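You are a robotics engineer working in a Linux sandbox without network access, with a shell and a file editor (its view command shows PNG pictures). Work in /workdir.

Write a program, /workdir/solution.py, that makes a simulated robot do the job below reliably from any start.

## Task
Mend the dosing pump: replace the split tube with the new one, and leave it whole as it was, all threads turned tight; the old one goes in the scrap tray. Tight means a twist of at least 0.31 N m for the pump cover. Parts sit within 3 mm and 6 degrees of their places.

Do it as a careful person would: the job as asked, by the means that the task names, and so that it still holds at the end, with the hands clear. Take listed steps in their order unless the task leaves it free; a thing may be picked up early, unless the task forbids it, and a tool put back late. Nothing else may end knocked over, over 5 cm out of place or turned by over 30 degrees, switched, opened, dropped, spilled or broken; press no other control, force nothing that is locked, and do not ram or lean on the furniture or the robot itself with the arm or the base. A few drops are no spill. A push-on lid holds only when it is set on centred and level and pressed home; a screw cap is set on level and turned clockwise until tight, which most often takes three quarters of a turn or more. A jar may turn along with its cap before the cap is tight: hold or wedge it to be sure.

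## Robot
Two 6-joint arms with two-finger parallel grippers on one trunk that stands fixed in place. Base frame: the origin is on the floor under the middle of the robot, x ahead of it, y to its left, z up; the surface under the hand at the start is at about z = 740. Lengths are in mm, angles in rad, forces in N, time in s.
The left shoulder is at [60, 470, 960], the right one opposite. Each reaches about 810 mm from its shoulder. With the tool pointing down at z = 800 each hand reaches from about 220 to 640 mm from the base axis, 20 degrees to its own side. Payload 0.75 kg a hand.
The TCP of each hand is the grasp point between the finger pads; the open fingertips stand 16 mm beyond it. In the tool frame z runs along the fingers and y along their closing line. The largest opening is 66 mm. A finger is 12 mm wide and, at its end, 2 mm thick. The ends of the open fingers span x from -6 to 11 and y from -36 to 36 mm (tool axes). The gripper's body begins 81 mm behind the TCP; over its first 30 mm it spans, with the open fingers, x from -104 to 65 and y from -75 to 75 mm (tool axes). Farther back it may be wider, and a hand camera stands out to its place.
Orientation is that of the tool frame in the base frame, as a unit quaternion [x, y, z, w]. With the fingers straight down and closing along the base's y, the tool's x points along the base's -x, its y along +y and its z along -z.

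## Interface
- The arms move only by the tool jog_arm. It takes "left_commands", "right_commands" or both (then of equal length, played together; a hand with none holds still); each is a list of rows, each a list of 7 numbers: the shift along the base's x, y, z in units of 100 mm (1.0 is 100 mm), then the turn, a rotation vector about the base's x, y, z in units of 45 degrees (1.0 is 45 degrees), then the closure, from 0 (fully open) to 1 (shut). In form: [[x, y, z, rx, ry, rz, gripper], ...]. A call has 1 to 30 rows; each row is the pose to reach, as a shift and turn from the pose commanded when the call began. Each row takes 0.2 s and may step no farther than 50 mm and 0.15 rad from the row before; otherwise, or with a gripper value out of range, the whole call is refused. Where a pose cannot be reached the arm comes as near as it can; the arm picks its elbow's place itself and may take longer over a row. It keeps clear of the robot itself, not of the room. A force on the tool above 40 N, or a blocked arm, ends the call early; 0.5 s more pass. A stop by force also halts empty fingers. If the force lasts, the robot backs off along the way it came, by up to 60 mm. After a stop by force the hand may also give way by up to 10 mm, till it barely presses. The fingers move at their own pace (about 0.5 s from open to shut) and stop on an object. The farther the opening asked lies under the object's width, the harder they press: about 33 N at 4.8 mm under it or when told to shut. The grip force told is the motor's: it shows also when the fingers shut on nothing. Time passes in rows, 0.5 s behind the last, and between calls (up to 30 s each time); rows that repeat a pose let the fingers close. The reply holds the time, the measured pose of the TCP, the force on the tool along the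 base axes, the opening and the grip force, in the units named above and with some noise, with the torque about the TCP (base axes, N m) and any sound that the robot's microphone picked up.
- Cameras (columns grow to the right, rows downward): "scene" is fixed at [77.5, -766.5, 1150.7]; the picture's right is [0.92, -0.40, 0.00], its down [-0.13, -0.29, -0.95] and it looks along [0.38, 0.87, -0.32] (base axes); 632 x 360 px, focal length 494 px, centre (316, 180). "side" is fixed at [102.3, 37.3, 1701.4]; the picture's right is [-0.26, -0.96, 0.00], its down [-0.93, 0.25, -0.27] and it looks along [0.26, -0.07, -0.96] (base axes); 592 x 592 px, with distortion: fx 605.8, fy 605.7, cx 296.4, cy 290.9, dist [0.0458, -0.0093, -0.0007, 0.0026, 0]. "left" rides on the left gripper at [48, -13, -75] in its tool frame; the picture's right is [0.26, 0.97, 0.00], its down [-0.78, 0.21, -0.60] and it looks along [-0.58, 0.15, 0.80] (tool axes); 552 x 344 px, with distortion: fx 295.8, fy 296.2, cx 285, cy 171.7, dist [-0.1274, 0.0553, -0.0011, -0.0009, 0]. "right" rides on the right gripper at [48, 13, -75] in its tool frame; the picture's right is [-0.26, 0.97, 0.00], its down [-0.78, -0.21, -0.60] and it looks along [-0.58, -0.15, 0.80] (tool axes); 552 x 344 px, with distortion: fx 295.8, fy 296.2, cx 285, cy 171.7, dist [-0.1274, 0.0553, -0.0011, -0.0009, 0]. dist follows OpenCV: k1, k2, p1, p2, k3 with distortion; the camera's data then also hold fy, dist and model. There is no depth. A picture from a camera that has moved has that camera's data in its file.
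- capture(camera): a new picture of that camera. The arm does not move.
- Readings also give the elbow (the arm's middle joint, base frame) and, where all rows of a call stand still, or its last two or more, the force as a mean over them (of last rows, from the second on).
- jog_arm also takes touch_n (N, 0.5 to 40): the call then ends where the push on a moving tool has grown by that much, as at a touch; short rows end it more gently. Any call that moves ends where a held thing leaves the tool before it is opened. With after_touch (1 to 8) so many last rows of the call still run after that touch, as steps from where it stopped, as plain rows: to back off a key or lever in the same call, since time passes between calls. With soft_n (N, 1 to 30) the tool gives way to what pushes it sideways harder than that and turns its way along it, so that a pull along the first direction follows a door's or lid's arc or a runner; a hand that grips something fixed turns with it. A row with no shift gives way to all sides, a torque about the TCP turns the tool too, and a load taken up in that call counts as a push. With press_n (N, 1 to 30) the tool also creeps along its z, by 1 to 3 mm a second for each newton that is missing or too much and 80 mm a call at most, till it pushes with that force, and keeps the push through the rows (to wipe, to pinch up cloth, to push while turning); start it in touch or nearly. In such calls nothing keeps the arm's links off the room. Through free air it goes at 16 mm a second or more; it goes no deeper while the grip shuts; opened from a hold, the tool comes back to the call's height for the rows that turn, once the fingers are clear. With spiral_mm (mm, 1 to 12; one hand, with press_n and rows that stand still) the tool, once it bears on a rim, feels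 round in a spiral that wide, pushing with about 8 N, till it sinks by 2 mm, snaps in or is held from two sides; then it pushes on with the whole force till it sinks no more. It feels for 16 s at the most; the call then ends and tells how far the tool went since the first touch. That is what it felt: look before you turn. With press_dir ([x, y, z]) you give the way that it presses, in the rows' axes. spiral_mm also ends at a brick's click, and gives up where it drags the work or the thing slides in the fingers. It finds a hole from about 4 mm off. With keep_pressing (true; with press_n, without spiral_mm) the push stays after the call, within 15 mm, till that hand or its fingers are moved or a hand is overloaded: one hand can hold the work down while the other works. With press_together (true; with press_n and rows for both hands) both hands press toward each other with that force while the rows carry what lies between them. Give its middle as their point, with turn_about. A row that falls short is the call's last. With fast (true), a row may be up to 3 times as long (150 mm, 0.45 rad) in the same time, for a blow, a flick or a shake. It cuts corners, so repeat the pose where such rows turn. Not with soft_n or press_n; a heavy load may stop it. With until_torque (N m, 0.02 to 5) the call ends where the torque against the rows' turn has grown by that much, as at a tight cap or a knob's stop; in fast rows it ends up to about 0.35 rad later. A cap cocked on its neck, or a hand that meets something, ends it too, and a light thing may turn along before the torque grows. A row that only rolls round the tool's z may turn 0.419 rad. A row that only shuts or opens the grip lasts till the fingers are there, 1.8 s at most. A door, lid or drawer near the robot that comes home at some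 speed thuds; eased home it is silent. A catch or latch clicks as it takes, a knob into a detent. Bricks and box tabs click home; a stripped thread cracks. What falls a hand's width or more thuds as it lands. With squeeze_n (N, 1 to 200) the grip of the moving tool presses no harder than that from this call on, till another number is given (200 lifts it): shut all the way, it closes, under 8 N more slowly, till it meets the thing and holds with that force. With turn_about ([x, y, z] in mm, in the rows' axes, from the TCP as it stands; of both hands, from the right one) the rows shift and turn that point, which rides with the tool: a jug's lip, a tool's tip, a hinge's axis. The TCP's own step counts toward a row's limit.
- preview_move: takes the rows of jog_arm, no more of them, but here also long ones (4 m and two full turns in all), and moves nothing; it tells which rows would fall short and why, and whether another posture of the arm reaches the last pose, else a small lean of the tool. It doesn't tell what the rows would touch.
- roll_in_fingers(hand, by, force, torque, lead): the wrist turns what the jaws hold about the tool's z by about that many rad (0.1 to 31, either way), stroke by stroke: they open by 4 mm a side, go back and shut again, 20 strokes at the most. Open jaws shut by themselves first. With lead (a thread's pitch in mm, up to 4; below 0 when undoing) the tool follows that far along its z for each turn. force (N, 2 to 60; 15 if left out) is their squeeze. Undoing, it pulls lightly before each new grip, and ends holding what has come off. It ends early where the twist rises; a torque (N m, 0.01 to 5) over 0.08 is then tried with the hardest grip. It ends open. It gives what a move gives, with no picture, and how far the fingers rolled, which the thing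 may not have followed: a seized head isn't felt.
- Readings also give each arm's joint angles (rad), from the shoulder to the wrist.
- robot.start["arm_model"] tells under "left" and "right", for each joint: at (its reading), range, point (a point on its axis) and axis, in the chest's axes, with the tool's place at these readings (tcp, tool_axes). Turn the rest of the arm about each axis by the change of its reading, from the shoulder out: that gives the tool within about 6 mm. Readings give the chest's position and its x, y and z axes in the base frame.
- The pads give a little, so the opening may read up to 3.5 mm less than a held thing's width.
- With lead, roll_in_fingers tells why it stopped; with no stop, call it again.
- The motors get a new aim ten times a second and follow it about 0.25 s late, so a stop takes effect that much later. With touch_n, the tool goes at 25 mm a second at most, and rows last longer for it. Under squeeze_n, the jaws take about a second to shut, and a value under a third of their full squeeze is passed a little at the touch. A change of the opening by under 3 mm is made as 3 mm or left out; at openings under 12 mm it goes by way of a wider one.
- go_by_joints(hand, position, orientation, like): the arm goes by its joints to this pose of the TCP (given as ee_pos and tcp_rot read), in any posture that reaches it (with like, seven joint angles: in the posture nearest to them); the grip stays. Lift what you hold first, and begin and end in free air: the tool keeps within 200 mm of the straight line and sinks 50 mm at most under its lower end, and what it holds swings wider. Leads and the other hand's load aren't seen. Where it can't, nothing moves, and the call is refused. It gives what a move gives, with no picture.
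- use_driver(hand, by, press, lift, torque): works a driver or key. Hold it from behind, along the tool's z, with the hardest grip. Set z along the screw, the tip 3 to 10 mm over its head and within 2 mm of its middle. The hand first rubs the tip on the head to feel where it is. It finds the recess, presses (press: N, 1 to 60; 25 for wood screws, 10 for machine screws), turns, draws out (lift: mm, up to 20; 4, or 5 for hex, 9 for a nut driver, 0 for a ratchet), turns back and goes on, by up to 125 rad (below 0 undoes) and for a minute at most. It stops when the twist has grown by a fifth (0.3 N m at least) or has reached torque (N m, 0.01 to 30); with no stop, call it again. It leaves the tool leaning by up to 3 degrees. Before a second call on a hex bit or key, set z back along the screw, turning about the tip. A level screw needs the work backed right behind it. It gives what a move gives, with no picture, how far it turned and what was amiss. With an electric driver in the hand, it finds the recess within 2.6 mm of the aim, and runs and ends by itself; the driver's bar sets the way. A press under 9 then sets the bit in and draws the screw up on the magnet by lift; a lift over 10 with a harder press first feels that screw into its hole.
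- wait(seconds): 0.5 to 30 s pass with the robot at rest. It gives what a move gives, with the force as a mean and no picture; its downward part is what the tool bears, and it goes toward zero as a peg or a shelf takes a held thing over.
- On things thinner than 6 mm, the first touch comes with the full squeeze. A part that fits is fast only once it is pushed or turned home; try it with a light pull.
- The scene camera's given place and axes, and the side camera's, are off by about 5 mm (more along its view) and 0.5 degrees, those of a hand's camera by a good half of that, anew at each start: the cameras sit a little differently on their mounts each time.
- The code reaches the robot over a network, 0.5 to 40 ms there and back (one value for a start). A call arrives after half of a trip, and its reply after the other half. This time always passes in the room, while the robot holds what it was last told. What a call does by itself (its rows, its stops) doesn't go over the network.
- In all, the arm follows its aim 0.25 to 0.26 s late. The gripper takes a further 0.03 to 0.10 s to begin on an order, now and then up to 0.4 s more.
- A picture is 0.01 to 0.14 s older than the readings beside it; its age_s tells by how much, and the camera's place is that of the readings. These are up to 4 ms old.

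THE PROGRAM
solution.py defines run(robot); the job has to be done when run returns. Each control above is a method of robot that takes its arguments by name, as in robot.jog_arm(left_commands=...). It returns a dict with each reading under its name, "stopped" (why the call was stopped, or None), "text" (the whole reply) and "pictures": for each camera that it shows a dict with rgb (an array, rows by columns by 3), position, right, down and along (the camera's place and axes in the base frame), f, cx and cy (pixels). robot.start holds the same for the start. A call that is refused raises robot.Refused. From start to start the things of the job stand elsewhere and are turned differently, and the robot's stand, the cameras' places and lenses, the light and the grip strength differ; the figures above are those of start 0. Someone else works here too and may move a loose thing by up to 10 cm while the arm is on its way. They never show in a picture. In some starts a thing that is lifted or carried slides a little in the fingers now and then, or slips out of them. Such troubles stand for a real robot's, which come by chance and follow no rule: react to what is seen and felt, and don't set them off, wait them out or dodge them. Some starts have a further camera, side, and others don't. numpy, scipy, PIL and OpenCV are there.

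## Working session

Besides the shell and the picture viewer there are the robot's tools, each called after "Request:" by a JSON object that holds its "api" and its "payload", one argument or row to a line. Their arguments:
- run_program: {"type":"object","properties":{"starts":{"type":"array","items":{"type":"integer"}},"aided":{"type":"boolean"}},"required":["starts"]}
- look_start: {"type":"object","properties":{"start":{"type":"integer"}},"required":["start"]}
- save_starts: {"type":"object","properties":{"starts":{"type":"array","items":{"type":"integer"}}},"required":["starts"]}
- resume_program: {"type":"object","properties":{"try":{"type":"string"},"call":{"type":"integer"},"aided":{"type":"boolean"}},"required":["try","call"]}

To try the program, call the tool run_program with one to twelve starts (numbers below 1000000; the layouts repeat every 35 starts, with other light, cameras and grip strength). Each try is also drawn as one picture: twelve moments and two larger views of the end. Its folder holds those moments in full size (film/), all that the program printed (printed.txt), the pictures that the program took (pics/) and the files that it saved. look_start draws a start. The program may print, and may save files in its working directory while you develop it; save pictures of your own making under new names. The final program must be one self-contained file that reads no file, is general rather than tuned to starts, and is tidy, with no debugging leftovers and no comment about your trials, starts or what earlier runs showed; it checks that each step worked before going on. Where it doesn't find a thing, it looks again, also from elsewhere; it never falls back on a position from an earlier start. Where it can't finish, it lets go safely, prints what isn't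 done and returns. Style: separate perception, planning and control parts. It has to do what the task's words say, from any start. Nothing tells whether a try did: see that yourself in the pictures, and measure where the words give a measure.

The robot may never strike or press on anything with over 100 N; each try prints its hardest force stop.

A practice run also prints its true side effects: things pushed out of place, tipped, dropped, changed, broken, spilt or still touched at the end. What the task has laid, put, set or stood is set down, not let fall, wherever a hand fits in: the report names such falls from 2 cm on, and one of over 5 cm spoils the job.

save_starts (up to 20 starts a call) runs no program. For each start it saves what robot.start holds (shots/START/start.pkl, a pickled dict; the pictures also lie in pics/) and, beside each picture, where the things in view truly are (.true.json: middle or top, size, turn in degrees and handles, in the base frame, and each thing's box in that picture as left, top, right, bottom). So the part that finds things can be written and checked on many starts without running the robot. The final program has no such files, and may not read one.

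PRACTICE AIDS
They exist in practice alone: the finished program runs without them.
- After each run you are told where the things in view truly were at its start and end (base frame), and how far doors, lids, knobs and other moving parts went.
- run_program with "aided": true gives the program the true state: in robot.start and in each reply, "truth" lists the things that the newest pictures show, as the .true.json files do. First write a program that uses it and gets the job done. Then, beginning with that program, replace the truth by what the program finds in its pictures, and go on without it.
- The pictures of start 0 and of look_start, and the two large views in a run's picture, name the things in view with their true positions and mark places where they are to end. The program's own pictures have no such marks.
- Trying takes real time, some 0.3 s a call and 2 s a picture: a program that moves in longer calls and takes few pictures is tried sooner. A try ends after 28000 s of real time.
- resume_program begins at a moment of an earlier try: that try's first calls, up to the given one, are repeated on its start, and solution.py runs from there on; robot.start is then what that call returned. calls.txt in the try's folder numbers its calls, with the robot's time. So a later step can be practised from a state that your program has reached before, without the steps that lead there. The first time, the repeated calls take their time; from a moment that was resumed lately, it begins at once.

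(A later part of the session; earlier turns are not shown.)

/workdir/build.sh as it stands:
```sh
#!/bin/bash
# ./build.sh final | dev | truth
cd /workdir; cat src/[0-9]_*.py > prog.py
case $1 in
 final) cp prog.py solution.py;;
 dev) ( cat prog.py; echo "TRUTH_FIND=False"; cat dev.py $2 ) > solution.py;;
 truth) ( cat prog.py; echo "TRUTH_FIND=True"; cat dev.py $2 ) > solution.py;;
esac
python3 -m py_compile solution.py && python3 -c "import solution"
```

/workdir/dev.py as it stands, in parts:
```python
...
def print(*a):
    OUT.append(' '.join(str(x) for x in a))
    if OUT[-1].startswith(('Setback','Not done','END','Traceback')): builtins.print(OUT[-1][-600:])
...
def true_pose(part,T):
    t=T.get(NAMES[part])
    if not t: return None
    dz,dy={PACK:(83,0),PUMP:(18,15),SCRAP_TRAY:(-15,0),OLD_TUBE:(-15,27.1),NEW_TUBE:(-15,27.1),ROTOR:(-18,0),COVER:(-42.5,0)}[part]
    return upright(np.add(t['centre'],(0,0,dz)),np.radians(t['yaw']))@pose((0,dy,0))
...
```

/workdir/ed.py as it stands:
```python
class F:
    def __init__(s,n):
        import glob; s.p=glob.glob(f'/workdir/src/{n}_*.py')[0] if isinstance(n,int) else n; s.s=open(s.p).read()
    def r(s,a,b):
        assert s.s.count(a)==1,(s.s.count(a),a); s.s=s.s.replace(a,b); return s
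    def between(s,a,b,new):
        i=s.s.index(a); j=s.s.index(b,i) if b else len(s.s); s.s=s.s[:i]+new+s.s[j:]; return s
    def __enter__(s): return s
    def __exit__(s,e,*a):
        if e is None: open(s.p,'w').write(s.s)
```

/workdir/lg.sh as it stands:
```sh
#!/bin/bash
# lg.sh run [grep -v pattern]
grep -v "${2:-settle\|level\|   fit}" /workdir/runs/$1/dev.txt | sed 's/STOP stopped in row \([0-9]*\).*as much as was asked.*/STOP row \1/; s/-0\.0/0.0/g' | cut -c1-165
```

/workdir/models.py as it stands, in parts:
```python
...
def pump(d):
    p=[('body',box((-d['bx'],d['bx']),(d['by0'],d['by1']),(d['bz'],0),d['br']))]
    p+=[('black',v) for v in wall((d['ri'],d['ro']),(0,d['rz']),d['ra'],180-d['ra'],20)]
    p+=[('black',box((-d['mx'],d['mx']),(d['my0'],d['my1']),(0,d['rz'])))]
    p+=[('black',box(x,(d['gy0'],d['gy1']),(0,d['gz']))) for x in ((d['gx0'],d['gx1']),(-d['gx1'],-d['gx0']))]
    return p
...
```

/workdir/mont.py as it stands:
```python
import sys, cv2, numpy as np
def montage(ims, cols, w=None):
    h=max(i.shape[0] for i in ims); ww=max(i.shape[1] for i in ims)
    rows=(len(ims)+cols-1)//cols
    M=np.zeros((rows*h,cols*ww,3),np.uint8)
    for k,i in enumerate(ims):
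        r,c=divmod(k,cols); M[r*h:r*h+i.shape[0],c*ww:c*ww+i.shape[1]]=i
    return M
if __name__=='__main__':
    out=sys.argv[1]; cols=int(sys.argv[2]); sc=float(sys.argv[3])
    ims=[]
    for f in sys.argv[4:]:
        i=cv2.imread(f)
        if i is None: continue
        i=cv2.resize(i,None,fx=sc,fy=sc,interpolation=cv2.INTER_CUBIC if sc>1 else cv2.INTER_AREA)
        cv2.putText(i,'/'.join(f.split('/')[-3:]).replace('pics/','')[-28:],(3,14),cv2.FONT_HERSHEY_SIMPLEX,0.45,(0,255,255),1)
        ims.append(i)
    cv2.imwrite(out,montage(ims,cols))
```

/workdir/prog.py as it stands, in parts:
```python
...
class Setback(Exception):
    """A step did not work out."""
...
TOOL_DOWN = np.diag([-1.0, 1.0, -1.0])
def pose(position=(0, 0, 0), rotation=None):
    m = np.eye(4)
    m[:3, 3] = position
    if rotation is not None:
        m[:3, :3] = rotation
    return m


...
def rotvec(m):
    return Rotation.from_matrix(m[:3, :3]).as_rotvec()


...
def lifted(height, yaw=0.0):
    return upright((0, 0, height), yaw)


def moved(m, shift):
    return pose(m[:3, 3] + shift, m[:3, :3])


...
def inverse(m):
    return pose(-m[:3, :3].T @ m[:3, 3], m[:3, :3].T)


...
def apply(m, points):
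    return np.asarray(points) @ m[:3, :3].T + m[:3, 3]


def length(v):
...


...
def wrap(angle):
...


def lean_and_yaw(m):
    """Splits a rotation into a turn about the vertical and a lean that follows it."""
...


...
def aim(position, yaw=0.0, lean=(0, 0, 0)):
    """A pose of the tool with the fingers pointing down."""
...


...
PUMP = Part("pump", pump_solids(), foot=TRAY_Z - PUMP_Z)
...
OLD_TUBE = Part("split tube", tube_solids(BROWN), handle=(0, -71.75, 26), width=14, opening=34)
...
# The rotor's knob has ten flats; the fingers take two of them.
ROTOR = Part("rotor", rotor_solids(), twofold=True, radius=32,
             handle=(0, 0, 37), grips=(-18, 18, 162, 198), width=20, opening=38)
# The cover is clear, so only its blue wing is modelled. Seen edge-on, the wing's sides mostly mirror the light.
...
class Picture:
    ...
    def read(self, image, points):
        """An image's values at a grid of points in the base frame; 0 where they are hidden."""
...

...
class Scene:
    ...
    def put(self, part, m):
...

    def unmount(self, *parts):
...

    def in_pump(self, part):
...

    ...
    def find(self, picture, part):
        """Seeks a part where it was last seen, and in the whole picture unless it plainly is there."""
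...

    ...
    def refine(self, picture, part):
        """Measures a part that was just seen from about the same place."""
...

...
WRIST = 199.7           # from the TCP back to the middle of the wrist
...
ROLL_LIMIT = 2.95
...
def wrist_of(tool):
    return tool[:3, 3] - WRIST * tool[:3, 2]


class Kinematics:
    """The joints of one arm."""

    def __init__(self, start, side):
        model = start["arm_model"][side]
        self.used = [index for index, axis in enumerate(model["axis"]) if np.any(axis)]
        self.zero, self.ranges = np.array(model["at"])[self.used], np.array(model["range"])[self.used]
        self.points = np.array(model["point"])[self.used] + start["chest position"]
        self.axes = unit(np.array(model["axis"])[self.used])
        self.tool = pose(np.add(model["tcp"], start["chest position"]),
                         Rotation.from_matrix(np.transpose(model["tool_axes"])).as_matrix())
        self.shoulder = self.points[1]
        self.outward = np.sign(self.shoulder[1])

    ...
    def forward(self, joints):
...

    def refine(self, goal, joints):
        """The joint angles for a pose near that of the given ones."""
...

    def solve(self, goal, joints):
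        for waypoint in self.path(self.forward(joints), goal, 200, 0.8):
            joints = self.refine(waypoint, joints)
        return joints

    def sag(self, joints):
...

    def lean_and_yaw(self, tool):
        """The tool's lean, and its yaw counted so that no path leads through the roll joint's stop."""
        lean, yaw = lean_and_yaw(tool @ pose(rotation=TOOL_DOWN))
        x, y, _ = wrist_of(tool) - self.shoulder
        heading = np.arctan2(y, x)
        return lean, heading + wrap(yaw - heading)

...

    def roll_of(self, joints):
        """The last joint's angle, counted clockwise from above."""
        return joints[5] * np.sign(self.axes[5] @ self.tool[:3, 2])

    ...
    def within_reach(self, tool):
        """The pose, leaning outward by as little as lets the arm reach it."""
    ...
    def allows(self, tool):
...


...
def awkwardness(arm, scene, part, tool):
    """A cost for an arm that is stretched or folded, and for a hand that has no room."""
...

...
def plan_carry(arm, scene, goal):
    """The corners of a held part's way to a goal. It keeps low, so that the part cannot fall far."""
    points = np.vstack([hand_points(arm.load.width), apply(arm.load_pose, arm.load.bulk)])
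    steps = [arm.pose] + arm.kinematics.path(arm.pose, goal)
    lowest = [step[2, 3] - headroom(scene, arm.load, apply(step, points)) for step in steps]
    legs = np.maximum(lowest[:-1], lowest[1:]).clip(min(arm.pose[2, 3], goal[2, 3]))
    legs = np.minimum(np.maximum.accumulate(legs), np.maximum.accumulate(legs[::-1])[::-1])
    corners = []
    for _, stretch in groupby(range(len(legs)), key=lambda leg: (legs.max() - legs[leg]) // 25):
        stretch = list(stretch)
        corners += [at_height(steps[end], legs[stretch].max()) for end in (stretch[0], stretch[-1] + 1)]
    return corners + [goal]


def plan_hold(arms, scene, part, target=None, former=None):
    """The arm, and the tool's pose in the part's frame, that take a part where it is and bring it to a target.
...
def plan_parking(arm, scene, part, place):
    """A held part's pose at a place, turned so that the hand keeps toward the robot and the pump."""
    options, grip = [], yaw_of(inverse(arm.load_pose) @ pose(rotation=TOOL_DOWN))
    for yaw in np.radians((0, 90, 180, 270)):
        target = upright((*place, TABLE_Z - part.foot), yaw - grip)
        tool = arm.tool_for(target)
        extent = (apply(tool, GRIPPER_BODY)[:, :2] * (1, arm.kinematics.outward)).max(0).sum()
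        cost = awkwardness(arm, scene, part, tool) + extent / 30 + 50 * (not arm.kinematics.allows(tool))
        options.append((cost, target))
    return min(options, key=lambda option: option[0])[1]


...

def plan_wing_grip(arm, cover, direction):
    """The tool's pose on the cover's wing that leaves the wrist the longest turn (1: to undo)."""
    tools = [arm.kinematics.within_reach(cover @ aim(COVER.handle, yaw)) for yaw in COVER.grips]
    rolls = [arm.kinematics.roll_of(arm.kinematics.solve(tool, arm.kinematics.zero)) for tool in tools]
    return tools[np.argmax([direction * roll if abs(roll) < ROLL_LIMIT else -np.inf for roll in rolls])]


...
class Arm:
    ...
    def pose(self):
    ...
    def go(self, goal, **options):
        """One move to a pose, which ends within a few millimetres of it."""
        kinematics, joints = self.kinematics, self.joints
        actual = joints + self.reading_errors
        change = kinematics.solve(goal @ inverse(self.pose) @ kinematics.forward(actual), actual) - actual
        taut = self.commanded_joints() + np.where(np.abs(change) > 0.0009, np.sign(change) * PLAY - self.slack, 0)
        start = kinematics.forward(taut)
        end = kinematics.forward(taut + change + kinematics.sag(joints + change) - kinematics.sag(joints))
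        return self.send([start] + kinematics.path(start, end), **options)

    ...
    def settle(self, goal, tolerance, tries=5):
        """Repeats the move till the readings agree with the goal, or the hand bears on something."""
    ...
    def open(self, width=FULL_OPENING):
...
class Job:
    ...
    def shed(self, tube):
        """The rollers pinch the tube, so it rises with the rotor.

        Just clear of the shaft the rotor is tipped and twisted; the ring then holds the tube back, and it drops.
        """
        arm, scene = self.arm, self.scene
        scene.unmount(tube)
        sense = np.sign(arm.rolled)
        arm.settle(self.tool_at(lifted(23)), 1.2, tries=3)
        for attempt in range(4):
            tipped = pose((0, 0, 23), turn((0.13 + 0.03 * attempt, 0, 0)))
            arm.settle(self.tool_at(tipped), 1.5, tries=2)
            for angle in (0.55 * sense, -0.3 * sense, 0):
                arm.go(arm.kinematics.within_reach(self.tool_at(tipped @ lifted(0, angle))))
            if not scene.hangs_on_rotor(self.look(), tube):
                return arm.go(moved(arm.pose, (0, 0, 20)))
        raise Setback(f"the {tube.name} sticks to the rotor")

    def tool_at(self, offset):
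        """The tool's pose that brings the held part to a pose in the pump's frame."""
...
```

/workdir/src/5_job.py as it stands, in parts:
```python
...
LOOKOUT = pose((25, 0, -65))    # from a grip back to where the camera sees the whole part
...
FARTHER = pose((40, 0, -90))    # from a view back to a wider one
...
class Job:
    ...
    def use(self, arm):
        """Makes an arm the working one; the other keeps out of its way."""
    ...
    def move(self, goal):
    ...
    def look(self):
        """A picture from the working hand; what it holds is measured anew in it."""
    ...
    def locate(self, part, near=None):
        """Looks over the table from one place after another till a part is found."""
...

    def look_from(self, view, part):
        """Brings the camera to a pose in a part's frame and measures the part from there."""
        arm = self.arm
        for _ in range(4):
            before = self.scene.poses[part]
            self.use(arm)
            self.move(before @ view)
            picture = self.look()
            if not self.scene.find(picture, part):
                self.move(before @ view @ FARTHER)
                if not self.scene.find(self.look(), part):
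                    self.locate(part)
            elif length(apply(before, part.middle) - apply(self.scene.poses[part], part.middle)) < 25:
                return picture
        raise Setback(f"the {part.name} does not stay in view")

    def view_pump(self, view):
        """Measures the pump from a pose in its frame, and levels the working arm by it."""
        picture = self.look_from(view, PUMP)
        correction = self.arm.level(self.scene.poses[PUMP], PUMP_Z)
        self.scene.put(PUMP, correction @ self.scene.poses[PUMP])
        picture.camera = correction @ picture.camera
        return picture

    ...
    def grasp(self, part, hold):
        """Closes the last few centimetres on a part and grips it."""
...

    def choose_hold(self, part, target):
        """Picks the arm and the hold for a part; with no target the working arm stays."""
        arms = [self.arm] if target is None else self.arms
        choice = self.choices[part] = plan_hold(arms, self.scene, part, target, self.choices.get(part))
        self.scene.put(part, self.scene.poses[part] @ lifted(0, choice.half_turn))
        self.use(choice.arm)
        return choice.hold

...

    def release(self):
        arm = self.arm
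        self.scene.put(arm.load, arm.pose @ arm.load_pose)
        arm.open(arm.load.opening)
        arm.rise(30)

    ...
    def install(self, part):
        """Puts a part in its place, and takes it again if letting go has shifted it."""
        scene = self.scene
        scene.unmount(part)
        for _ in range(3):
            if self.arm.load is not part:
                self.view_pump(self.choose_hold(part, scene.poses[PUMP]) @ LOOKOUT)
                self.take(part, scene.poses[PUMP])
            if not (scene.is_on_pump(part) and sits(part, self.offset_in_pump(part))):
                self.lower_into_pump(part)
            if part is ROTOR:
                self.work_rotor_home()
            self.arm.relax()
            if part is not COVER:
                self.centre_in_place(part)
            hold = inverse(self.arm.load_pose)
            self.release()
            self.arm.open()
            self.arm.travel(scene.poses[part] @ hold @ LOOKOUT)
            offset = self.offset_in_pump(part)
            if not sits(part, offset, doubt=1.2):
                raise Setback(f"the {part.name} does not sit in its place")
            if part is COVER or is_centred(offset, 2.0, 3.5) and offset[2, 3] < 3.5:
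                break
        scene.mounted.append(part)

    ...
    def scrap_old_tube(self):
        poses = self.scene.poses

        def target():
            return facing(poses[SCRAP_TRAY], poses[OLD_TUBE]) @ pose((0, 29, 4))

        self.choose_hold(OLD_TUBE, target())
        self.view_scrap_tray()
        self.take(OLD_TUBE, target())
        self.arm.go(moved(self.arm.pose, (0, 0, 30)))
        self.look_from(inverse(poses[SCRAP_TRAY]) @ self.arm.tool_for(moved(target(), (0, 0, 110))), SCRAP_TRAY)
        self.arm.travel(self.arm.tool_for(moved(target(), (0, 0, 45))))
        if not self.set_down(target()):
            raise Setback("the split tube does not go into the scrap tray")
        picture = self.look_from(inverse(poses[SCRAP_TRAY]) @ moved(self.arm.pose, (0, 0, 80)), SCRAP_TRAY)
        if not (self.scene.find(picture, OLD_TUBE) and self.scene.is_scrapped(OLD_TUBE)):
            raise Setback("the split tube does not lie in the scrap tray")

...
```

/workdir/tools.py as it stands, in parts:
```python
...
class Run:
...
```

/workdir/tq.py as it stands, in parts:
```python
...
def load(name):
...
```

Request:
{"api": "run_program", "payload": {
  "starts": [140,141],
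  "aided": true
}}

```text
start 140: the program ran to its end; ended at 482 s after 314 calls; force stops 0; side effects: none; picture: runs/047_start140/film.png
truly, at the start (base frame, mm): dosing pump middle [355.0, -15.0, 789.0], turned -91.0 degrees; new tube middle [329.0, 113.0, 760.0], turned -88.0 degrees; pump rotor middle [370.0, -15.0, 825.0], turned -91.0 degrees; pump cover middle [370.0, -15.0, 849.0], turned -91.0 degrees; split tube middle [342.0, -14.0, 822.0], turned -91.0 degrees; scrap tray top [397.0, -193.0, 749.0], turned -88.0 degrees; scrap tray middle [397.0, -193.0, 760.0], turned -88.0 degrees; service tray middle [402.0, -45.0, 748.0], turned -88.0 degrees; pump leaflet middle [710.0, -104.0, 873.0], turned -96.0 degrees; blue coupling middle [361.0, -491.0, 748.0], turned 0.0 degrees; red coupling middle [447.0, -481.0, 748.0], turned 0.0 degrees
truly, at the end (base frame, mm): dosing pump middle [356.0, -14.0, 789.0], turned -91.0 degrees; new tube middle [345.0, -14.0, 822.0], turned -90.0 degrees; pump rotor middle [371.0, -14.0, 825.0], turned -92.0 degrees; pump cover middle [371.0, -14.0, 850.0], turned -93.0 degrees; split tube middle [401.0, -194.0, 764.0], turned -89.0 degrees; scrap tray top [398.0, -192.0, 749.0], turned -88.0 degrees; blue coupling middle [361.0, -491.0, 748.0], turned 0.0 degrees; scrap tray middle [398.0, -192.0, 760.0], turned -88.0 degrees; red coupling middle [447.0, -481.0, 748.0], turned 0.0 degrees; detergent pack middle [565.0, -504.0, 822.0], turned -90.0 degrees; red coupling middle [318.0, -601.0, 748.0], turned 0.0 degrees; black plug middle [275.0, -633.0, 748.0], turned -180.0 degrees; rinse aid pack middle [565.0, -605.0, 822.0], turned -90.0 degrees; blue coupling middle [404.0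, -651.0, 748.0], turned 0.0 degrees; service tray middle [403.0, -44.0, 748.0], turned -88.0 degrees
END 314 calls 481.6 s; cpu 27 new tubeT(-0 1 0|t0 y1) rotorT(-0 -0 0|t0 y-1)

start 141: the program ran to its end; ended at 197 s after 124 calls; force stops 1, the hardest at 40 N; side effects: none; picture: runs/047_start141/film.png
truly, at the start (base frame, mm): dosing pump middle [433.0, -14.0, 789.0], turned -95.0 degrees; new tube middle [373.0, 136.0, 760.0], turned -90.0 degrees; pump rotor middle [448.0, -15.0, 825.0], turned -95.0 degrees; pump cover middle [448.0, -15.0, 849.0], turned -95.0 degrees; split tube middle [420.0, -13.0, 822.0], turned -95.0 degrees; scrap tray top [429.0, -172.0, 749.0], turned -90.0 degrees; service tray middle [440.0, -24.0, 748.0], turned -90.0 degrees; scrap tray middle [429.0, -172.0, 760.0], turned -90.0 degrees; pump leaflet middle [757.0, 44.0, 873.0], turned -105.0 degrees; blue coupling middle [411.0, -441.0, 748.0], turned 0.0 degrees
truly, at the end (base frame, mm): dosing pump middle [482.0, -31.0, 789.0], turned -58.0 degrees; new tube middle [373.0, 137.0, 760.0], turned -90.0 degrees; pump rotor middle [432.0, 10.0, 835.0], turned 68.0 degrees; pump cover middle [423.0, -325.0, 763.0], turned -91.0 degrees; split tube middle [454.0, -30.0, 835.0], turned 3.0 degrees; scrap tray top [430.0, -182.0, 749.0], turned -90.0 degrees; blue coupling middle [411.0, -441.0, 748.0], turned 0.0 degrees; red coupling middle [497.0, -431.0, 748.0], turned 0.0 degrees; red coupling middle [368.0, -551.0, 748.0], turned 0.0 degrees; scrap tray middle [430.0, -182.0, 760.0], turned -90.0 degrees; black plug middle [325.0, -583.0, 748.0], turned -180.0 degrees; detergent pack middle [615.0, -454.0, 822.0], turned -90.0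 degrees; rinse aid pack middle [615.0, -555.0, 822.0], turned -90.0 degrees; blue hose middle [412.0, -675.0, 744.0]
Setback: the rotor slipped out of the fingers.
Setback: the left arm was stopped in row 10 (left hand): the force on the tool passed its limit at 40 N (the readings are from after the stop); the commanded pose is now the measured one.
Setback: no hand can move the rotor.
Setback: no hand can move the rotor.
Not done: take the rotor out.
Not done: put the split tube in the scrap tray.
Not done: fit the new tube.
Not done: fit the rotor.
Not done: screw the cover on tight.
END 124 calls 197.4 s; cpu 14 new tubeT(-186 5 -62|t0 y-32) rotorT(-61 -36 10|t62 y126)
```

```bash
cd /workdir && ./lg.sh 047_start141 "settle\|level" | sed -n '/Done: take the cover off/,$p'; python3 - <<'E'
from tools import *
r=Run('047_start141'); print(list(r.log))
for m in r.moves:
    if 80<=m[9]<=125: print(m[9],m[0],m[7],m[8],np.round(m[10]),m[6] and m[6][:40])
E
sed -n 86,112p runs/047_start141/calls.txt | tr '\n' ';'
```

```text
Done: take the cover off.
   fit72 pack 1.00/81 c0.83 1.00/81 c0.83 (613.8 -446.8 904.8|-0.3 0.0 90.9) T(615 -454 905|t0 y-90)
   fit74 pack 1.00/63 c0.73 1.00/64 c0.73 (616.6 -446.9 903.6|-0.3 0.0 90.9) T(615 -454 905|t0 y-90)
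   spot [ 339. -390.] room 55
   plan rotor right (0.0 0.0 37.0|4.6 14.3 -18.0)  [551]
   fit77 pump 0.81/668 c0.42 (436.9 -8.3 806.8|-0.6 -0.3 -93.9) T(447.9 -15.3 807|t0 y-95)
   fit77 rotor 0.90/115 c0.70 0.92/116 c0.70 (435.6 -5.1 807.8|0.0 0.0 -95.2) T(448 -15 807|t0 y-95)
   fit81 rotor 0.89/131 c0.76 (435.4 -5.6 807.4|0.0 0.0 -94.8) T(448 -15 807|t0 y-95)
[86] close_on r (435.7 -5.3 842.8|13.9 -5.6 -112.7) s553 F 11 12 0 M -0.16 0.01 0.06 tw0.07 w 20.2
[91] STOP stopped in row 26 (right hand): the held thing left the tool; the commanded pose is now the measured one
Setback: the rotor slipped out of the fingers.
   spot [336. 285.] room 61
   plan rotor left (0.0 0.0 37.0|10.8 33.3 -18.0)  [579]
   anywhere101 rotor 0.54/28 c0.49 (467.4 77.9 741.8|0.6 0.5 53.7) T(432 10 817|t62 y68)
   fit101 rotor 0.24/126 c0.44 0.18/137 c0.31 0.54/28 c0.49 NOT SEEN T(432 10 817|t62 y68)
   anywhere104 rotor 0.57/40 c0.65 (710.4 -30.2 746.2|0.0 0.0 -98.9) 0.56/43 c0.54 (708.6 -29.6 749.5|1.0 -4.5 81.0) T(432 10 817|t62 y68)
   fit104 rotor 0.19/73 c0.39 0.27/75 c0.36 0.56/43 c0.54 (708.6 -29.6 749.5|1.0 -4.5 81.0) T(432 10 817|t62 y68)
[106] TEXT ['left hand out of reach, approached as far as the arm can: row 6 (row 6: joint 2 at its end (1 is at the shoulder); short by 26.0 mm and 0.052 rad)']
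   anywhere107 rotor T(432 10 817|t62 y68)
   fit107 rotor 0.05/61 c0.05 0.04/80 c0.05 NOT SEEN T(432 10 817|t62 y68)
[109] STOP stopped in row 10 (left hand): the force on the tool passed its limit at 40 N (the readings are from after the stop); the commanded pose is now the measur
[109] TEXT ['left hand out of reach, approached as far as the arm can: row 9 (row 9: joint 2 at its end (1 is at the shoulder); short by 9.0 mm and 0.017 rad)']
Setback: the left arm was stopped in row 10 (left hand): the force on the tool passed its limit at 40 N (the readings are from after the stop); the commanded pose is
   fit115 pack 0.99/80 c0.87 1.00/80 c0.85 (614.1 -442.7 903.2|0.3 0.0 91.0) T(615 -454 905|t0 y-90)
   fit117 pack 1.00/74 c0.68 1.00/74 c0.69 (615.5 -443.2 900.9|0.4 0.2 90.9) T(615 -454 905|t0 y-90)
   spot [ 336. -387.] room 55
Setback: no hand can move the rotor.
   fit120 pack 1.00/80 c0.84 1.00/80 c0.84 (614.5 -442.7 903.3|0.3 0.0 91.0) T(615 -454 905|t0 y-90)
   fit122 pack 1.00/74 c0.70 1.00/74 c0.70 (615.4 -443.6 901.1|0.3 0.1 90.8) T(615 -454 905|t0 y-90)
   spot [ 330. -375.] room 54
Setback: no hand can move the rotor.
Not done: take the rotor out.
Not done: put the split tube in the scrap tray.
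Not done: fit the new tube.
Not done: fit the rotor.
Not done: screw the cover on tight.
END 124 calls 197.4 s; cpu 14 new tubeT(-186 5 -62|t0 y-32) rotorT(-61 -36 10|t62 y126)
[3, 5, 8, 10, 12, 15, 18, 20, 23, 26, 42, 47, 57, 63, 72, 74, 77, 81, 97, 99, 101, 104, 107, 115, 117, 120, 122]
80 right 2 None [ 1.  2. -4.] None
82 right 2 None [-9. -8.  1.] None
83 right 2 None [ -9. -10.   1.] None
84 right 2 None [ 7.  7. -2.] None
85 right 2 None [12. 12. -3.] None
86 right 1 None [11. 12.  0.] None
87 right 2 rotor [ 2.  2. -4.] None
88 right 2 rotor [ 1.  1. -6.] None
89 right 3 rotor [10. 13. -2.] None
90 right 7 rotor [-11.  -9.   0.] None
91 right 48 None [-1. -1. -1.] stopped in row 26 (right hand): the held
92 right 1 None [-1. -0. -0.] None
93 right 3 None [ 0.  0. -5.] None
94 right 3 None [-0. -1. -5.] None
95 right 16 None [5. 4. 3.] None
96 left 2 None [-3.  1. -5.] None
98 left 5 None [-5.  5. -4.] None
100 left 15 None [-11.  17.  -2.] None
102 left 2 None [-10.  16.  -3.] None
103 left 6 None [ 5. -6. -2.] None
105 left 17 None [-21.  11.   8.] None
106 left 15 None [-25.  13.  16.] None
108 left 6 None [ 4. -1. -5.] None
109 left 9 None [-2.  1.  1.] stopped in row 10 (left hand): the force
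110 left 3 None [ 7. -3. -6.] None
111 left 7 None [-2.  1. -4.] None
112 left 17 None [ 6. -4.  3.] None
113 right 1 None [2. 1. 0.] None
114 right 2 None [ 0.  1. -4.] None
116 right 5 None [-4. -5. -3.] None
118 right 3 None [ 0. -1. -5.] None
119 right 5 None [3. 3. 3.] None
121 right 5 None [-3. -6. -3.] None
123 right 3 None [ 1. -1. -5.] None
124 right 4 None [4. 4. 3.] None
86 130.3 s jog_arm;87 131.4 s jog_arm;88 132.6 s jog_arm;89 133.9 s jog_arm;90 136.1 s jog_arm;91 142.1 s jog_arm;92 143.7 s jog_arm;93 145.0 s jog_arm;94 146.4 s jog_arm;95 150.3 s jog_arm;96 151.5 s jog_arm;97 151.5 s capture;98 153.7 s jog_arm;99 153.7 s capture;100 157.9 s jog_arm;101 158.0 s capture;102 160.9 s jog_arm;103 162.8 s jog_arm;104 162.9 s capture;105 168.8 s jog_arm;106 170.5 s jog_arm;107 170.6 s capture;108 173.2 s jog_arm;109 175.8 s jog_arm;110 177.2 s jog_arm;111 179.3 s jog_arm;112 183.5 s jog_arm;
```

View /workdir/runs/047_start141/film.png

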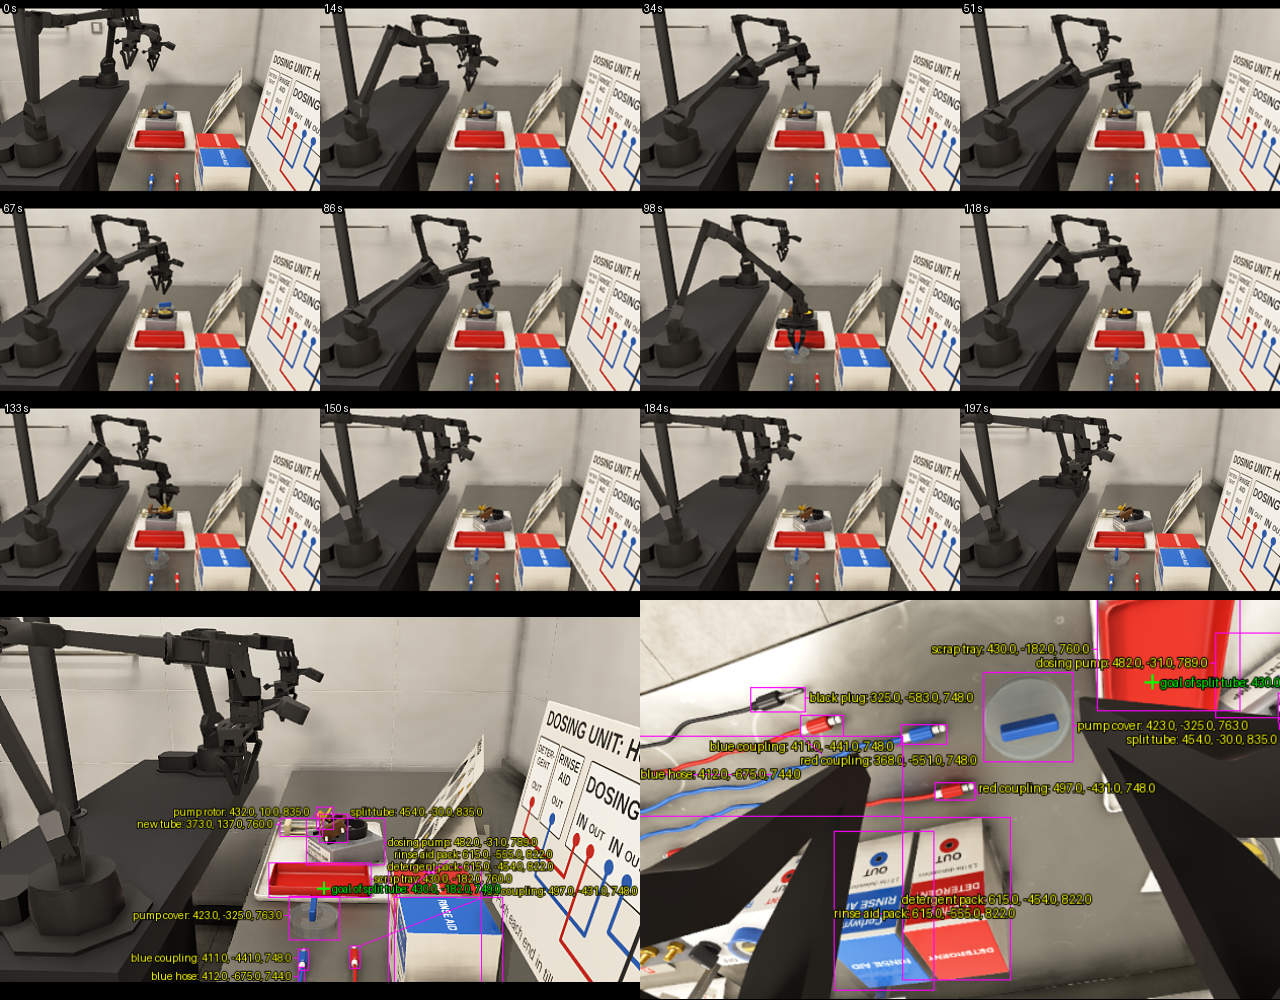

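```bash
cd /workdir && python3 - <<'E'
import pickle,glob,numpy as np
from prog import *
for d in sorted(glob.glob('runs/03[4-9]_*')+glob.glob('runs/04[01]_*')+glob.glob('runs/047_*')):
    try: D=pickle.load(open(d+'/log.pkl','rb'))
    except Exception: continue
    M=D['moves']; out=[]
    prevload=None
    for i,m in enumerate(M):
        q0,q1=m[2],m[5]
        if (m[8] or prevload) and abs(q1[5]-q0[5])>2.2 and (m[8] or prevload)!='cover': out.append('long %s n%d rows%d %.1f>%.1f'%(m[8] or prevload,m[9],m[7],q0[5],q1[5]))
        if m[6] and 'left the tool' in m[6]: out.append('SLIP %s n%d rows%d roll %.1f>%.1f %s'%(prevload,m[9],m[7],q0[5],q1[5],m[6][8:18]))
        prevload=m[8]
    mx=max(abs(m[5][5]) for m in M if m[8]!='cover')
    if out or mx>2.95: print(d[5:],'max %.2f'%mx,'; '.join(out))
E
python3 -c "
import pickle;s=pickle.load(open('/workdir/shots/0/start.pkl','rb'));print(s['arm_model']['left']['range'])"
```

```text
036_start10 max 3.06 long rotor n109 rows44 2.8>-2.8; long rotor n206 rows45 -2.8>2.7
036_start11 max 2.95 long rotor n103 rows27 2.3>-1.1; long rotor n200 rows31 -0.4>2.9
036_start13 max 3.00 long rotor n89 rows31 2.7>-1.3; long rotor n240 rows31 -1.2>2.6
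036_start14 max 3.05 SLIP rotor n100 rows48 roll 2.3>1.5 in row 9 (; long rotor n123 rows48 2.3>-3.1; long rotor n126 rows52 -3.1>2.9; long rotor n131 rows34 2.9>-1.2
036_start17 max 2.95 long rotor n103 rows30 2.5>-1.2; long rotor n196 rows31 -1.3>2.4
036_start18 max 2.97 long rotor n109 rows31 2.7>-1.5; long rotor n231 rows28 -0.9>2.5
036_start8 max 3.06 long rotor n100 rows34 2.8>-1.2; SLIP None n264 rows6 roll -0.7>-0.8 in row 6 (
037_start21 max 2.96 long rotor n100 rows40 2.3>-2.8; long rotor n195 rows41 -2.8>2.2
037_start22 max 2.95 SLIP None n97 rows2 roll 2.3>2.3 in row 3 (; long rotor n124 rows40 2.4>-2.6; long rotor n229 rows40 -2.6>2.3
037_start24 max 2.95 long new tube n166 rows25 1.6>-0.8
037_start27 max 3.07 long split tube n135 rows46 2.0>-1.8; long split tube n140 rows32 -2.0>1.0; long split tube n151 rows32 0.9>-1.9
037_start3 max 2.97 long rotor n90 rows32 2.6>-1.1; long rotor n187 rows32 -1.1>2.6
037_start31 max 2.96 long rotor n93 rows32 2.6>-1.2; long rotor n197 rows32 -1.1>2.5
037_start34 max 3.01 long rotor n88 rows48 2.2>-3.0; long rotor n91 rows52 -3.0>2.9; long rotor n96 rows46 2.9>-2.5; long rotor n196 rows46 -2.4>2.8; SLIP None n241 rows8 roll 0.4>0.5 in row 6 (
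037_start4 max 2.98 long rotor n87 rows45 2.6>-2.8; long rotor n185 rows45 -2.7>2.6
037_start48 max 3.00 long rotor n88 rows43 2.7>-2.7; long rotor n186 rows43 -2.6>2.6
038_start22 max 2.95 long rotor n105 rows27 2.3>-1.2; long rotor n205 rows33 -0.4>2.8
038_start24 max 2.96 long new tube n149 rows25 1.6>-0.8
038_start25 max 2.95 long rotor n97 rows41 2.3>-2.6; long rotor n233 rows42 -2.6>2.2; SLIP None n282 rows8 roll 0.4>0.4 in row 7 (
038_start27 max 2.95 
038_start57 max 2.95 SLIP rotor n104 rows40 roll 2.3>1.1 in row 12 ; long rotor n131 rows33 1.3>-2.6; long rotor n225 rows40 -2.6>2.3
038_start59 max 2.95 long new tube n166 rows24 1.6>-0.7
038_start60 max 2.94 long rotor n91 rows41 2.3>-2.6; long rotor n205 rows42 -2.6>2.3
038_start62 max 2.95 
039_start70 max 3.03 SLIP cover n53 rows2 roll -1.2>-1.2 in row 3 (; long rotor n137 rows47 2.4>-3.0; long rotor n139 rows51 -3.0>2.9; long rotor n144 rows44 2.9>-2.8; long rotor n248 rows44 -2.8>2.8
039_start71 max 3.04 long rotor n89 rows49 2.2>-3.0; long rotor n92 rows52 -3.0>2.9; long rotor n97 rows36 2.8>-1.0; long rotor n207 rows35 -1.0>2.8
039_start72 max 2.96 long rotor n110 rows32 2.3>-1.2; long rotor n205 rows32 -1.3>2.3
039_start75 max 2.96 
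039_start76 max 2.95 long rotor n88 rows29 2.3>-1.4; long rotor n199 rows29 -1.3>2.3
039_start79 max 2.95 
039_start82 max 2.95 long rotor n88 rows31 2.4>-1.2; long rotor n193 rows31 -1.1>2.3
039_start85 max 3.00 long rotor n95 rows45 2.3>-2.9; long rotor n199 rows46 -2.9>2.3; SLIP None n243 rows8 roll 0.8>1.3 in row 8 (
039_start89 max 2.96 
039_start90 max 2.96 long rotor n82 rows27 2.4>-1.4; long rotor n181 rows27 -1.3>2.3
039_start93 max 2.96 long rotor n95 rows46 2.6>-1.9; long new tube n162 rows32 -1.0>2.5; long rotor n205 rows46 -1.9>2.6
040_start101 max 2.95 long rotor n101 rows21 1.3>-1.3
040_start104 max 3.00 long rotor n91 rows48 2.2>-3.0; long rotor n94 rows52 -3.0>2.9; long rotor n98 rows22 2.9>0.4; long rotor n100 rows23 0.4>-2.2; long rotor n206 rows22 0.4>2.8
040_start14 max 2.96 long rotor n104 rows48 2.3>-2.0; SLIP rotor n104 rows48 roll 2.3>-2.0 in row 13 ; long split tube n166 rows34 -0.7>1.6; long rotor n246 rows21 -0.8>1.6
040_start25 max 2.95 long rotor n99 rows19 1.2>-1.3
040_start34 max 3.00 long rotor n95 rows48 2.2>-3.0; long rotor n98 rows52 -3.0>2.9; long rotor n102 rows22 2.9>0.4; long rotor n104 rows23 0.4>-2.3; long rotor n217 rows23 0.4>2.8; SLIP None n259 rows3 roll 0.4>0.4 in row 4 (
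040_start57 max 2.95 long rotor n109 rows18 1.2>-1.2
040_start70 max 2.94 long rotor n102 rows23 0.2>-2.7; long rotor n200 rows21 -2.4>0.2
040_start8 max 3.06 long rotor n111 rows23 1.5>-1.2
040_start85 max 3.02 long rotor n106 rows20 2.3>0.1
040_start98 max 2.95 long rotor n92 rows23 1.0>-1.2
040_start99 max 2.95 
041_start108 max 2.96 long rotor n90 rows21 1.3>-1.1; long rotor n189 rows20 -0.9>1.4
041_start109 max 2.97 long rotor n97 rows23 1.4>-1.4; long rotor n203 rows19 -0.8>1.4
041_start113 max 3.06 long rotor n115 rows22 2.7>0.2; long rotor n117 rows24 0.2>-2.7; long rotor n213 rows25 -2.6>0.2; long rotor n215 rows22 0.2>2.7
041_start115 max 3.05 long rotor n113 rows21 2.8>0.4; long rotor n116 rows26 0.4>-2.8; long rotor n223 rows25 -2.6>0.4; long rotor n225 rows20 0.4>2.7
041_start116 max 2.95 long rotor n104 rows18 1.2>-1.1; SLIP cover n306 rows4 roll 2.4>2.4 in row 5 (
041_start118 max 3.01 long rotor n90 rows20 1.3>-1.5; long rotor n178 rows21 -1.3>1.4
041_start121 max 2.95 SLIP cover n88 rows2 roll 2.7>2.7 in row 3 (
041_start123 max 2.94 long rotor n107 rows21 1.4>-1.2; long rotor n229 rows21 -1.1>1.3
041_start126 max 2.96 long rotor n113 rows27 0.5>-2.8
041_start137 max 3.05 long rotor n103 rows25 2.8>-0.0; long rotor n212 rows23 -2.4>0.1; long rotor n214 rows24 0.1>2.8
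041_start8 max 3.05 long rotor n106 rows22 2.8>0.2; long rotor n108 rows25 0.2>-2.7; long rotor n194 rows25 -2.6>0.2; long rotor n196 rows22 0.2>2.7
047_start140 max 2.95 long rotor n103 rows23 0.2>-2.7; long rotor n214 rows22 -2.4>0.2
047_start141 max 2.86 long rotor n91 rows48 2.2>-0.5; SLIP rotor n91 rows48 roll 2.2>-0.5 in row 26 
[[-3.05433, 3.05433], [-1.81514, 1.22173], [0.0, 0.0], [0.03491, 3.10669], [-3.05433, 3.05433], [-1.8326, 2.19911], [-3.05433, 3.05433]]
```

```bash
cd /workdir && cat > /tmp/e.py <<'E'
from ed import F
with F(3) as f:
    f.r('''    return tool[:3, 3] - WRIST * tool[:3, 2]

''','''    return tool[:3, 3] - WRIST * tool[:3, 2]


def straight_path(start, goal, turns=0, step=30, angle=0.12):
    """Poses that lead the wrist along a straight line; the tool turns the short way plus some full turns."""
    (lean, yaw), (last_lean, last_yaw) = (lean_and_yaw(m @ pose(rotation=TOOL_DOWN)) for m in (start, goal))
    way, tipping = wrist_of(goal) - wrist_of(start), length(last_lean - lean)
    turning = wrap(last_yaw - yaw) + 2 * np.pi * turns
    count = int(max((length(way) + WRIST * tipping) / step, (tipping + abs(turning)) / angle)) + 1
    poses = []
    for t in np.linspace(0, 1, count + 1)[1:]:
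        tool = aim((0, 0, 0), yaw + t * turning, lean + t * (last_lean - lean))
        poses.append(moved(tool, wrist_of(start) + t * way - wrist_of(tool)))
    return poses

''')
    f.r('''    def solve(self, goal, joints):
        for waypoint in self.path(self.forward(joints), goal, 200, 0.8):
            joints = self.refine(waypoint, joints)
        return joints
''','''    def follow(self, goal, joints):
        """The joint angles that the short way to a pose would end in if the roll joint had no stop."""
        for waypoint in straight_path(self.forward(joints), goal, step=200, angle=0.8):
            joints = self.refine(waypoint, joints)
        return joints

    def solve(self, goal, joints):
        joints = self.follow(goal, joints)
        return np.r_[joints[:5], wrap(joints[5])]

    def path(self, start, goal, joints):
        """A straight path from a pose with these joint angles; it turns the way that avoids the roll joint's stop."""
        return straight_path(start, goal, round(self.roll_of(self.follow(goal, joints)) / (2 * np.pi)))
''')
    s=open('src/3_planning.py').read()
    a=s.index('    def lean_and_yaw(self, tool):'); b=s.index('    def roll_of(self, joints):')
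    f.r(s[a:b],'')
    f.r("arm.kinematics.path(arm.pose, goal)","arm.kinematics.path(arm.pose, goal, arm.joints)")
    f.r('''        cost = awkwardness(arm, scene, part, tool) + extent / 30 + 50 * (not arm.kinematics.allows(tool))
''','''        twirl = abs(arm.kinematics.roll_of(arm.kinematics.solve(tool, arm.joints)) - arm.rolled)
        cost = awkwardness(arm, scene, part, tool) + extent / 30 + twirl / 3 + 50 * (not arm.kinematics.allows(tool))
''')
    f.r('''turned so that the hand keeps toward the robot and the pump."""''','''such that the hand keeps toward the robot and the pump and turns little."""''')
with F(4) as f:
    f.r("kinematics.path(start, end)","kinematics.path(start, end, taut)")
with F(5) as f:
    f.r('''        sense = np.sign(arm.rolled)
        arm.settle(self.tool_at(lifted(23)), 1.2, tries=3)
''','''        arm.settle(self.tool_at(lifted(23)), 1.2, tries=3)
''')
    f.r('''            for angle in (0.55 * sense, -0.3 * sense, 0):
''','''            for angle in plan_twists(arm.rolled):
''')
with F(3) as f:
    f.r('''def plan_wing_grip(''','''def plan_twists(rolled):
    """Turns to either side and back that stay clear of the roll joint's stop."""
    return np.sign(rolled) * np.array([0.55, max(-0.3, min(abs(rolled) - ROLL_LIMIT, 0)), 0])


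def plan_wing_grip(''')
E
PYTHONPATH=. python3 /tmp/e.py; grep -n "\.path(\|kinematics.lean_and_yaw\|self.lean_and_yaw" src/*.py dev.py; ./build.sh dev; awk 'length>120{print FILENAME": "FNR": "length}' src/*.py
python3 - <<'E'
import pickle,glob,numpy as np,importlib.util
import prog as P
spec=importlib.util.spec_from_file_location('old','final_v1.py'); O=importlib.util.module_from_spec(spec); spec.loader.exec_module(O)
s=pickle.load(open('shots/0/start.pkl','rb')); rng=np.random.default_rng(0)
for side in ('left','right'):
    k,ko=P.Kinematics(s,side),O.Kinematics(s,side); worst=0; diff=0; n=0; endbad=0
    for i in range(150):
        def rnd():
            while True:
                m=P.aim((rng.uniform(280,480),k.outward*rng.uniform(-60,420),rng.uniform(780,1000)),rng.uniform(-3.14,3.14),(*rng.normal(0,0.15,2),0))
                m=k.within_reach(m)
                if k.allows(m): return m
        a,b=rnd(),rnd(); q=k.solve(a,k.zero); qb=k.solve(b,q)
        diff+=abs(qb-ko.solve(b,ko.zero)).max()>0.01
        for m in k.path(a,b,q): q=k.refine(m,q); worst=max(worst,abs(q[5]))
        endbad+=abs(q-qb).max()>0.01
    print(side,'max roll on paths %.2f'%worst,'differs from old',diff,'end mismatch',endbad)
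# rotor fits: share of true and false ones
from tools import true_pose
good=[];bad=[]
for d in sorted(glob.glob('runs/03[6-9]_*')+glob.glob('runs/04[017]_*')):
    D=pickle.load(open(d+'/log.pkl','rb')); L={e['n']:e for e in D['log']}; best={}
    for n,name,g,se,fr,f in D['fits']:
        if name!='rotor' or L[n]['load']=='rotor' or f[1]<30: continue
        import tools
        t=true_pose(tools.ROTOR,L[n]['truth'])
        ok=t is not None and np.linalg.norm(t[:3,3]-f[0][:3,3])<35
        key=(n,ok); best[key]=max(best.get(key,(0,)),(round(f[2],2),f[1],round(float(f[3]),2),d[5:],n))
    for (n,ok),v in best.items(): (good if ok else bad).append(v)
print(len(good),sorted(good)[:14]); print(len(bad),sorted(bad)[::-1][:10])
E
```

```text
src/3_planning.py:149:    steps = [arm.pose] + arm.kinematics.path(arm.pose, goal, arm.joints)
src/4_control.py:141:        return self.send([start] + kinematics.path(start, end, taut), **options)
left max roll on paths 2.85 differs from old 0 end mismatch 0
right max roll on paths 2.85 differs from old 0 end mismatch 0
383 [(np.float64(0.24), 126, 0.44, '047_start141', 101), (np.float64(0.27), 75, 0.36, '047_start141', 104), (np.float64(0.73), 118, 0.4, '040_start14', 116), (np.float64(0.73), 142, 0.79, '038_start59', 236), (np.float64(0.74), 145, 0.76, '039_start77', 226), (np.float64(0.75), 141, 0.78, '039_start75', 110), (np.float64(0.79), 90, 0.66, '039_start85', 78), (np.float64(0.79), 142, 0.77, '039_start77', 255), (np.float64(0.79), 146, 0.6, '036_start11', 232), (np.float64(0.8), 93, 0.67, '040_start85', 90), (np.float64(0.82), 73, 0.62, '040_start85', 86), (np.float64(0.82), 111, 0.7, '040_start98', 75), (np.float64(0.83), 71, 0.71, '040_start98', 72), (np.float64(0.83), 81, 0.62, '039_start85', 75)]
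7 [(np.float64(0.57), 40, 0.65, '047_start141', 104), (np.float64(0.5), 101, 0.16, '038_start57', 113), (np.float64(0.4), 30, 0.4, '047_start141', 101), (np.float64(0.07), 106, 0.2, '047_start141', 107), (np.float64(0.03), 89, 0.21, '038_start25', 217), (np.float64(0.02), 134, 0.04, '038_start25', 214), (np.float64(0.0), 159, 0.01, '038_start25', 202)]
```

```bash
cd /workdir && cat > /tmp/e.py <<'E'
from ed import F
with F(1) as f:
    f.r('twofold=True, radius=32,\n','twofold=True, radius=32, proof=0.58,\n')
with F(5) as f:
    s=open('src/5_job.py').read()
    a=s.index('    def look_from(self, view, part):'); b=s.index('    def view_pump(self, view):')
    f.r(s[a:b],'''    def glance(self, view, part):
        """Seeks a part from a pose in its frame, then from elsewhere; returns the picture if it lay as expected."""
        scene, before = self.scene, self.scene.poses[part]
        self.move(before @ view)
        picture = self.look()
        if scene.find(picture, part):
            return picture if length(apply(before, part.middle) - apply(scene.poses[part], part.middle)) < 25 else None
        self.move(before @ view @ FARTHER)
        if not scene.find(self.look(), part):
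            self.locate(part)
        return None

    def look_from(self, view, part):
        """Brings the working hand to a pose in a part's frame and measures the part from there."""
        arm = self.arm
        for _ in range(4):
            self.use(arm)
            picture = self.glance(view, part)
            if picture:
                return picture
        raise Setback(f"the {part.name} does not stay in view")

''')
    a=s.index('    def choose_hold(self, part, target):'); b=s.index('    def release(self):')
    f.r(s[a:b],'''    def choose_hold(self, part, target, arms):
        """Picks the hold for a part, and one of the arms to work."""
        choice = self.choices[part] = plan_hold(arms, self.scene, part, target, self.choices.get(part))
        self.scene.put(part, self.scene.poses[part] @ lifted(0, choice.half_turn))
        self.use(choice.arm)
        return choice.hold

    def take(self, part, target=None):
        """Grips a part in a way that suits its target; with no target the working arm does it."""
        scene, arms = self.scene, [self.arm] if target is None else self.arms
        for _ in range(6):
            hold = self.choose_hold(part, target, arms)
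            before = scene.poses[part]
            if part in scene.mounted:
                picture = self.view_pump(scene.in_pump(part) @ hold @ LOOKOUT)
                scene.unmount(part)
                seen = scene.find(picture, part)
            else:
                seen = self.glance(hold @ LOOKOUT, part)
            change = inverse(before) @ scene.poses[part]
            if seen and length(change[:3, 3]) < 25 and length(rotvec(change)) < 0.2:
                return self.grasp(part, hold)
        raise Setback(f"the {part.name} keeps moving")

''')
    f.r("self.choose_hold(part, scene.poses[PUMP]) @ LOOKOUT","self.choose_hold(part, scene.poses[PUMP], self.arms) @ LOOKOUT")
    f.r("self.choose_hold(OLD_TUBE, target())","self.choose_hold(OLD_TUBE, target(), self.arms)")
E
PYTHONPATH=. python3 /tmp/e.py; ./build.sh dev; awk 'length>120{print FILENAME": "FNR": "length}' src/*.py; grep -n choose_hold src/5_job.py
```

```text
158:    def choose_hold(self, part, target, arms):
169:            hold = self.choose_hold(part, target, arms)
279:                self.view_pump(self.choose_hold(part, scene.poses[PUMP], self.arms) @ LOOKOUT)
391:        self.choose_hold(OLD_TUBE, target(), self.arms)
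```

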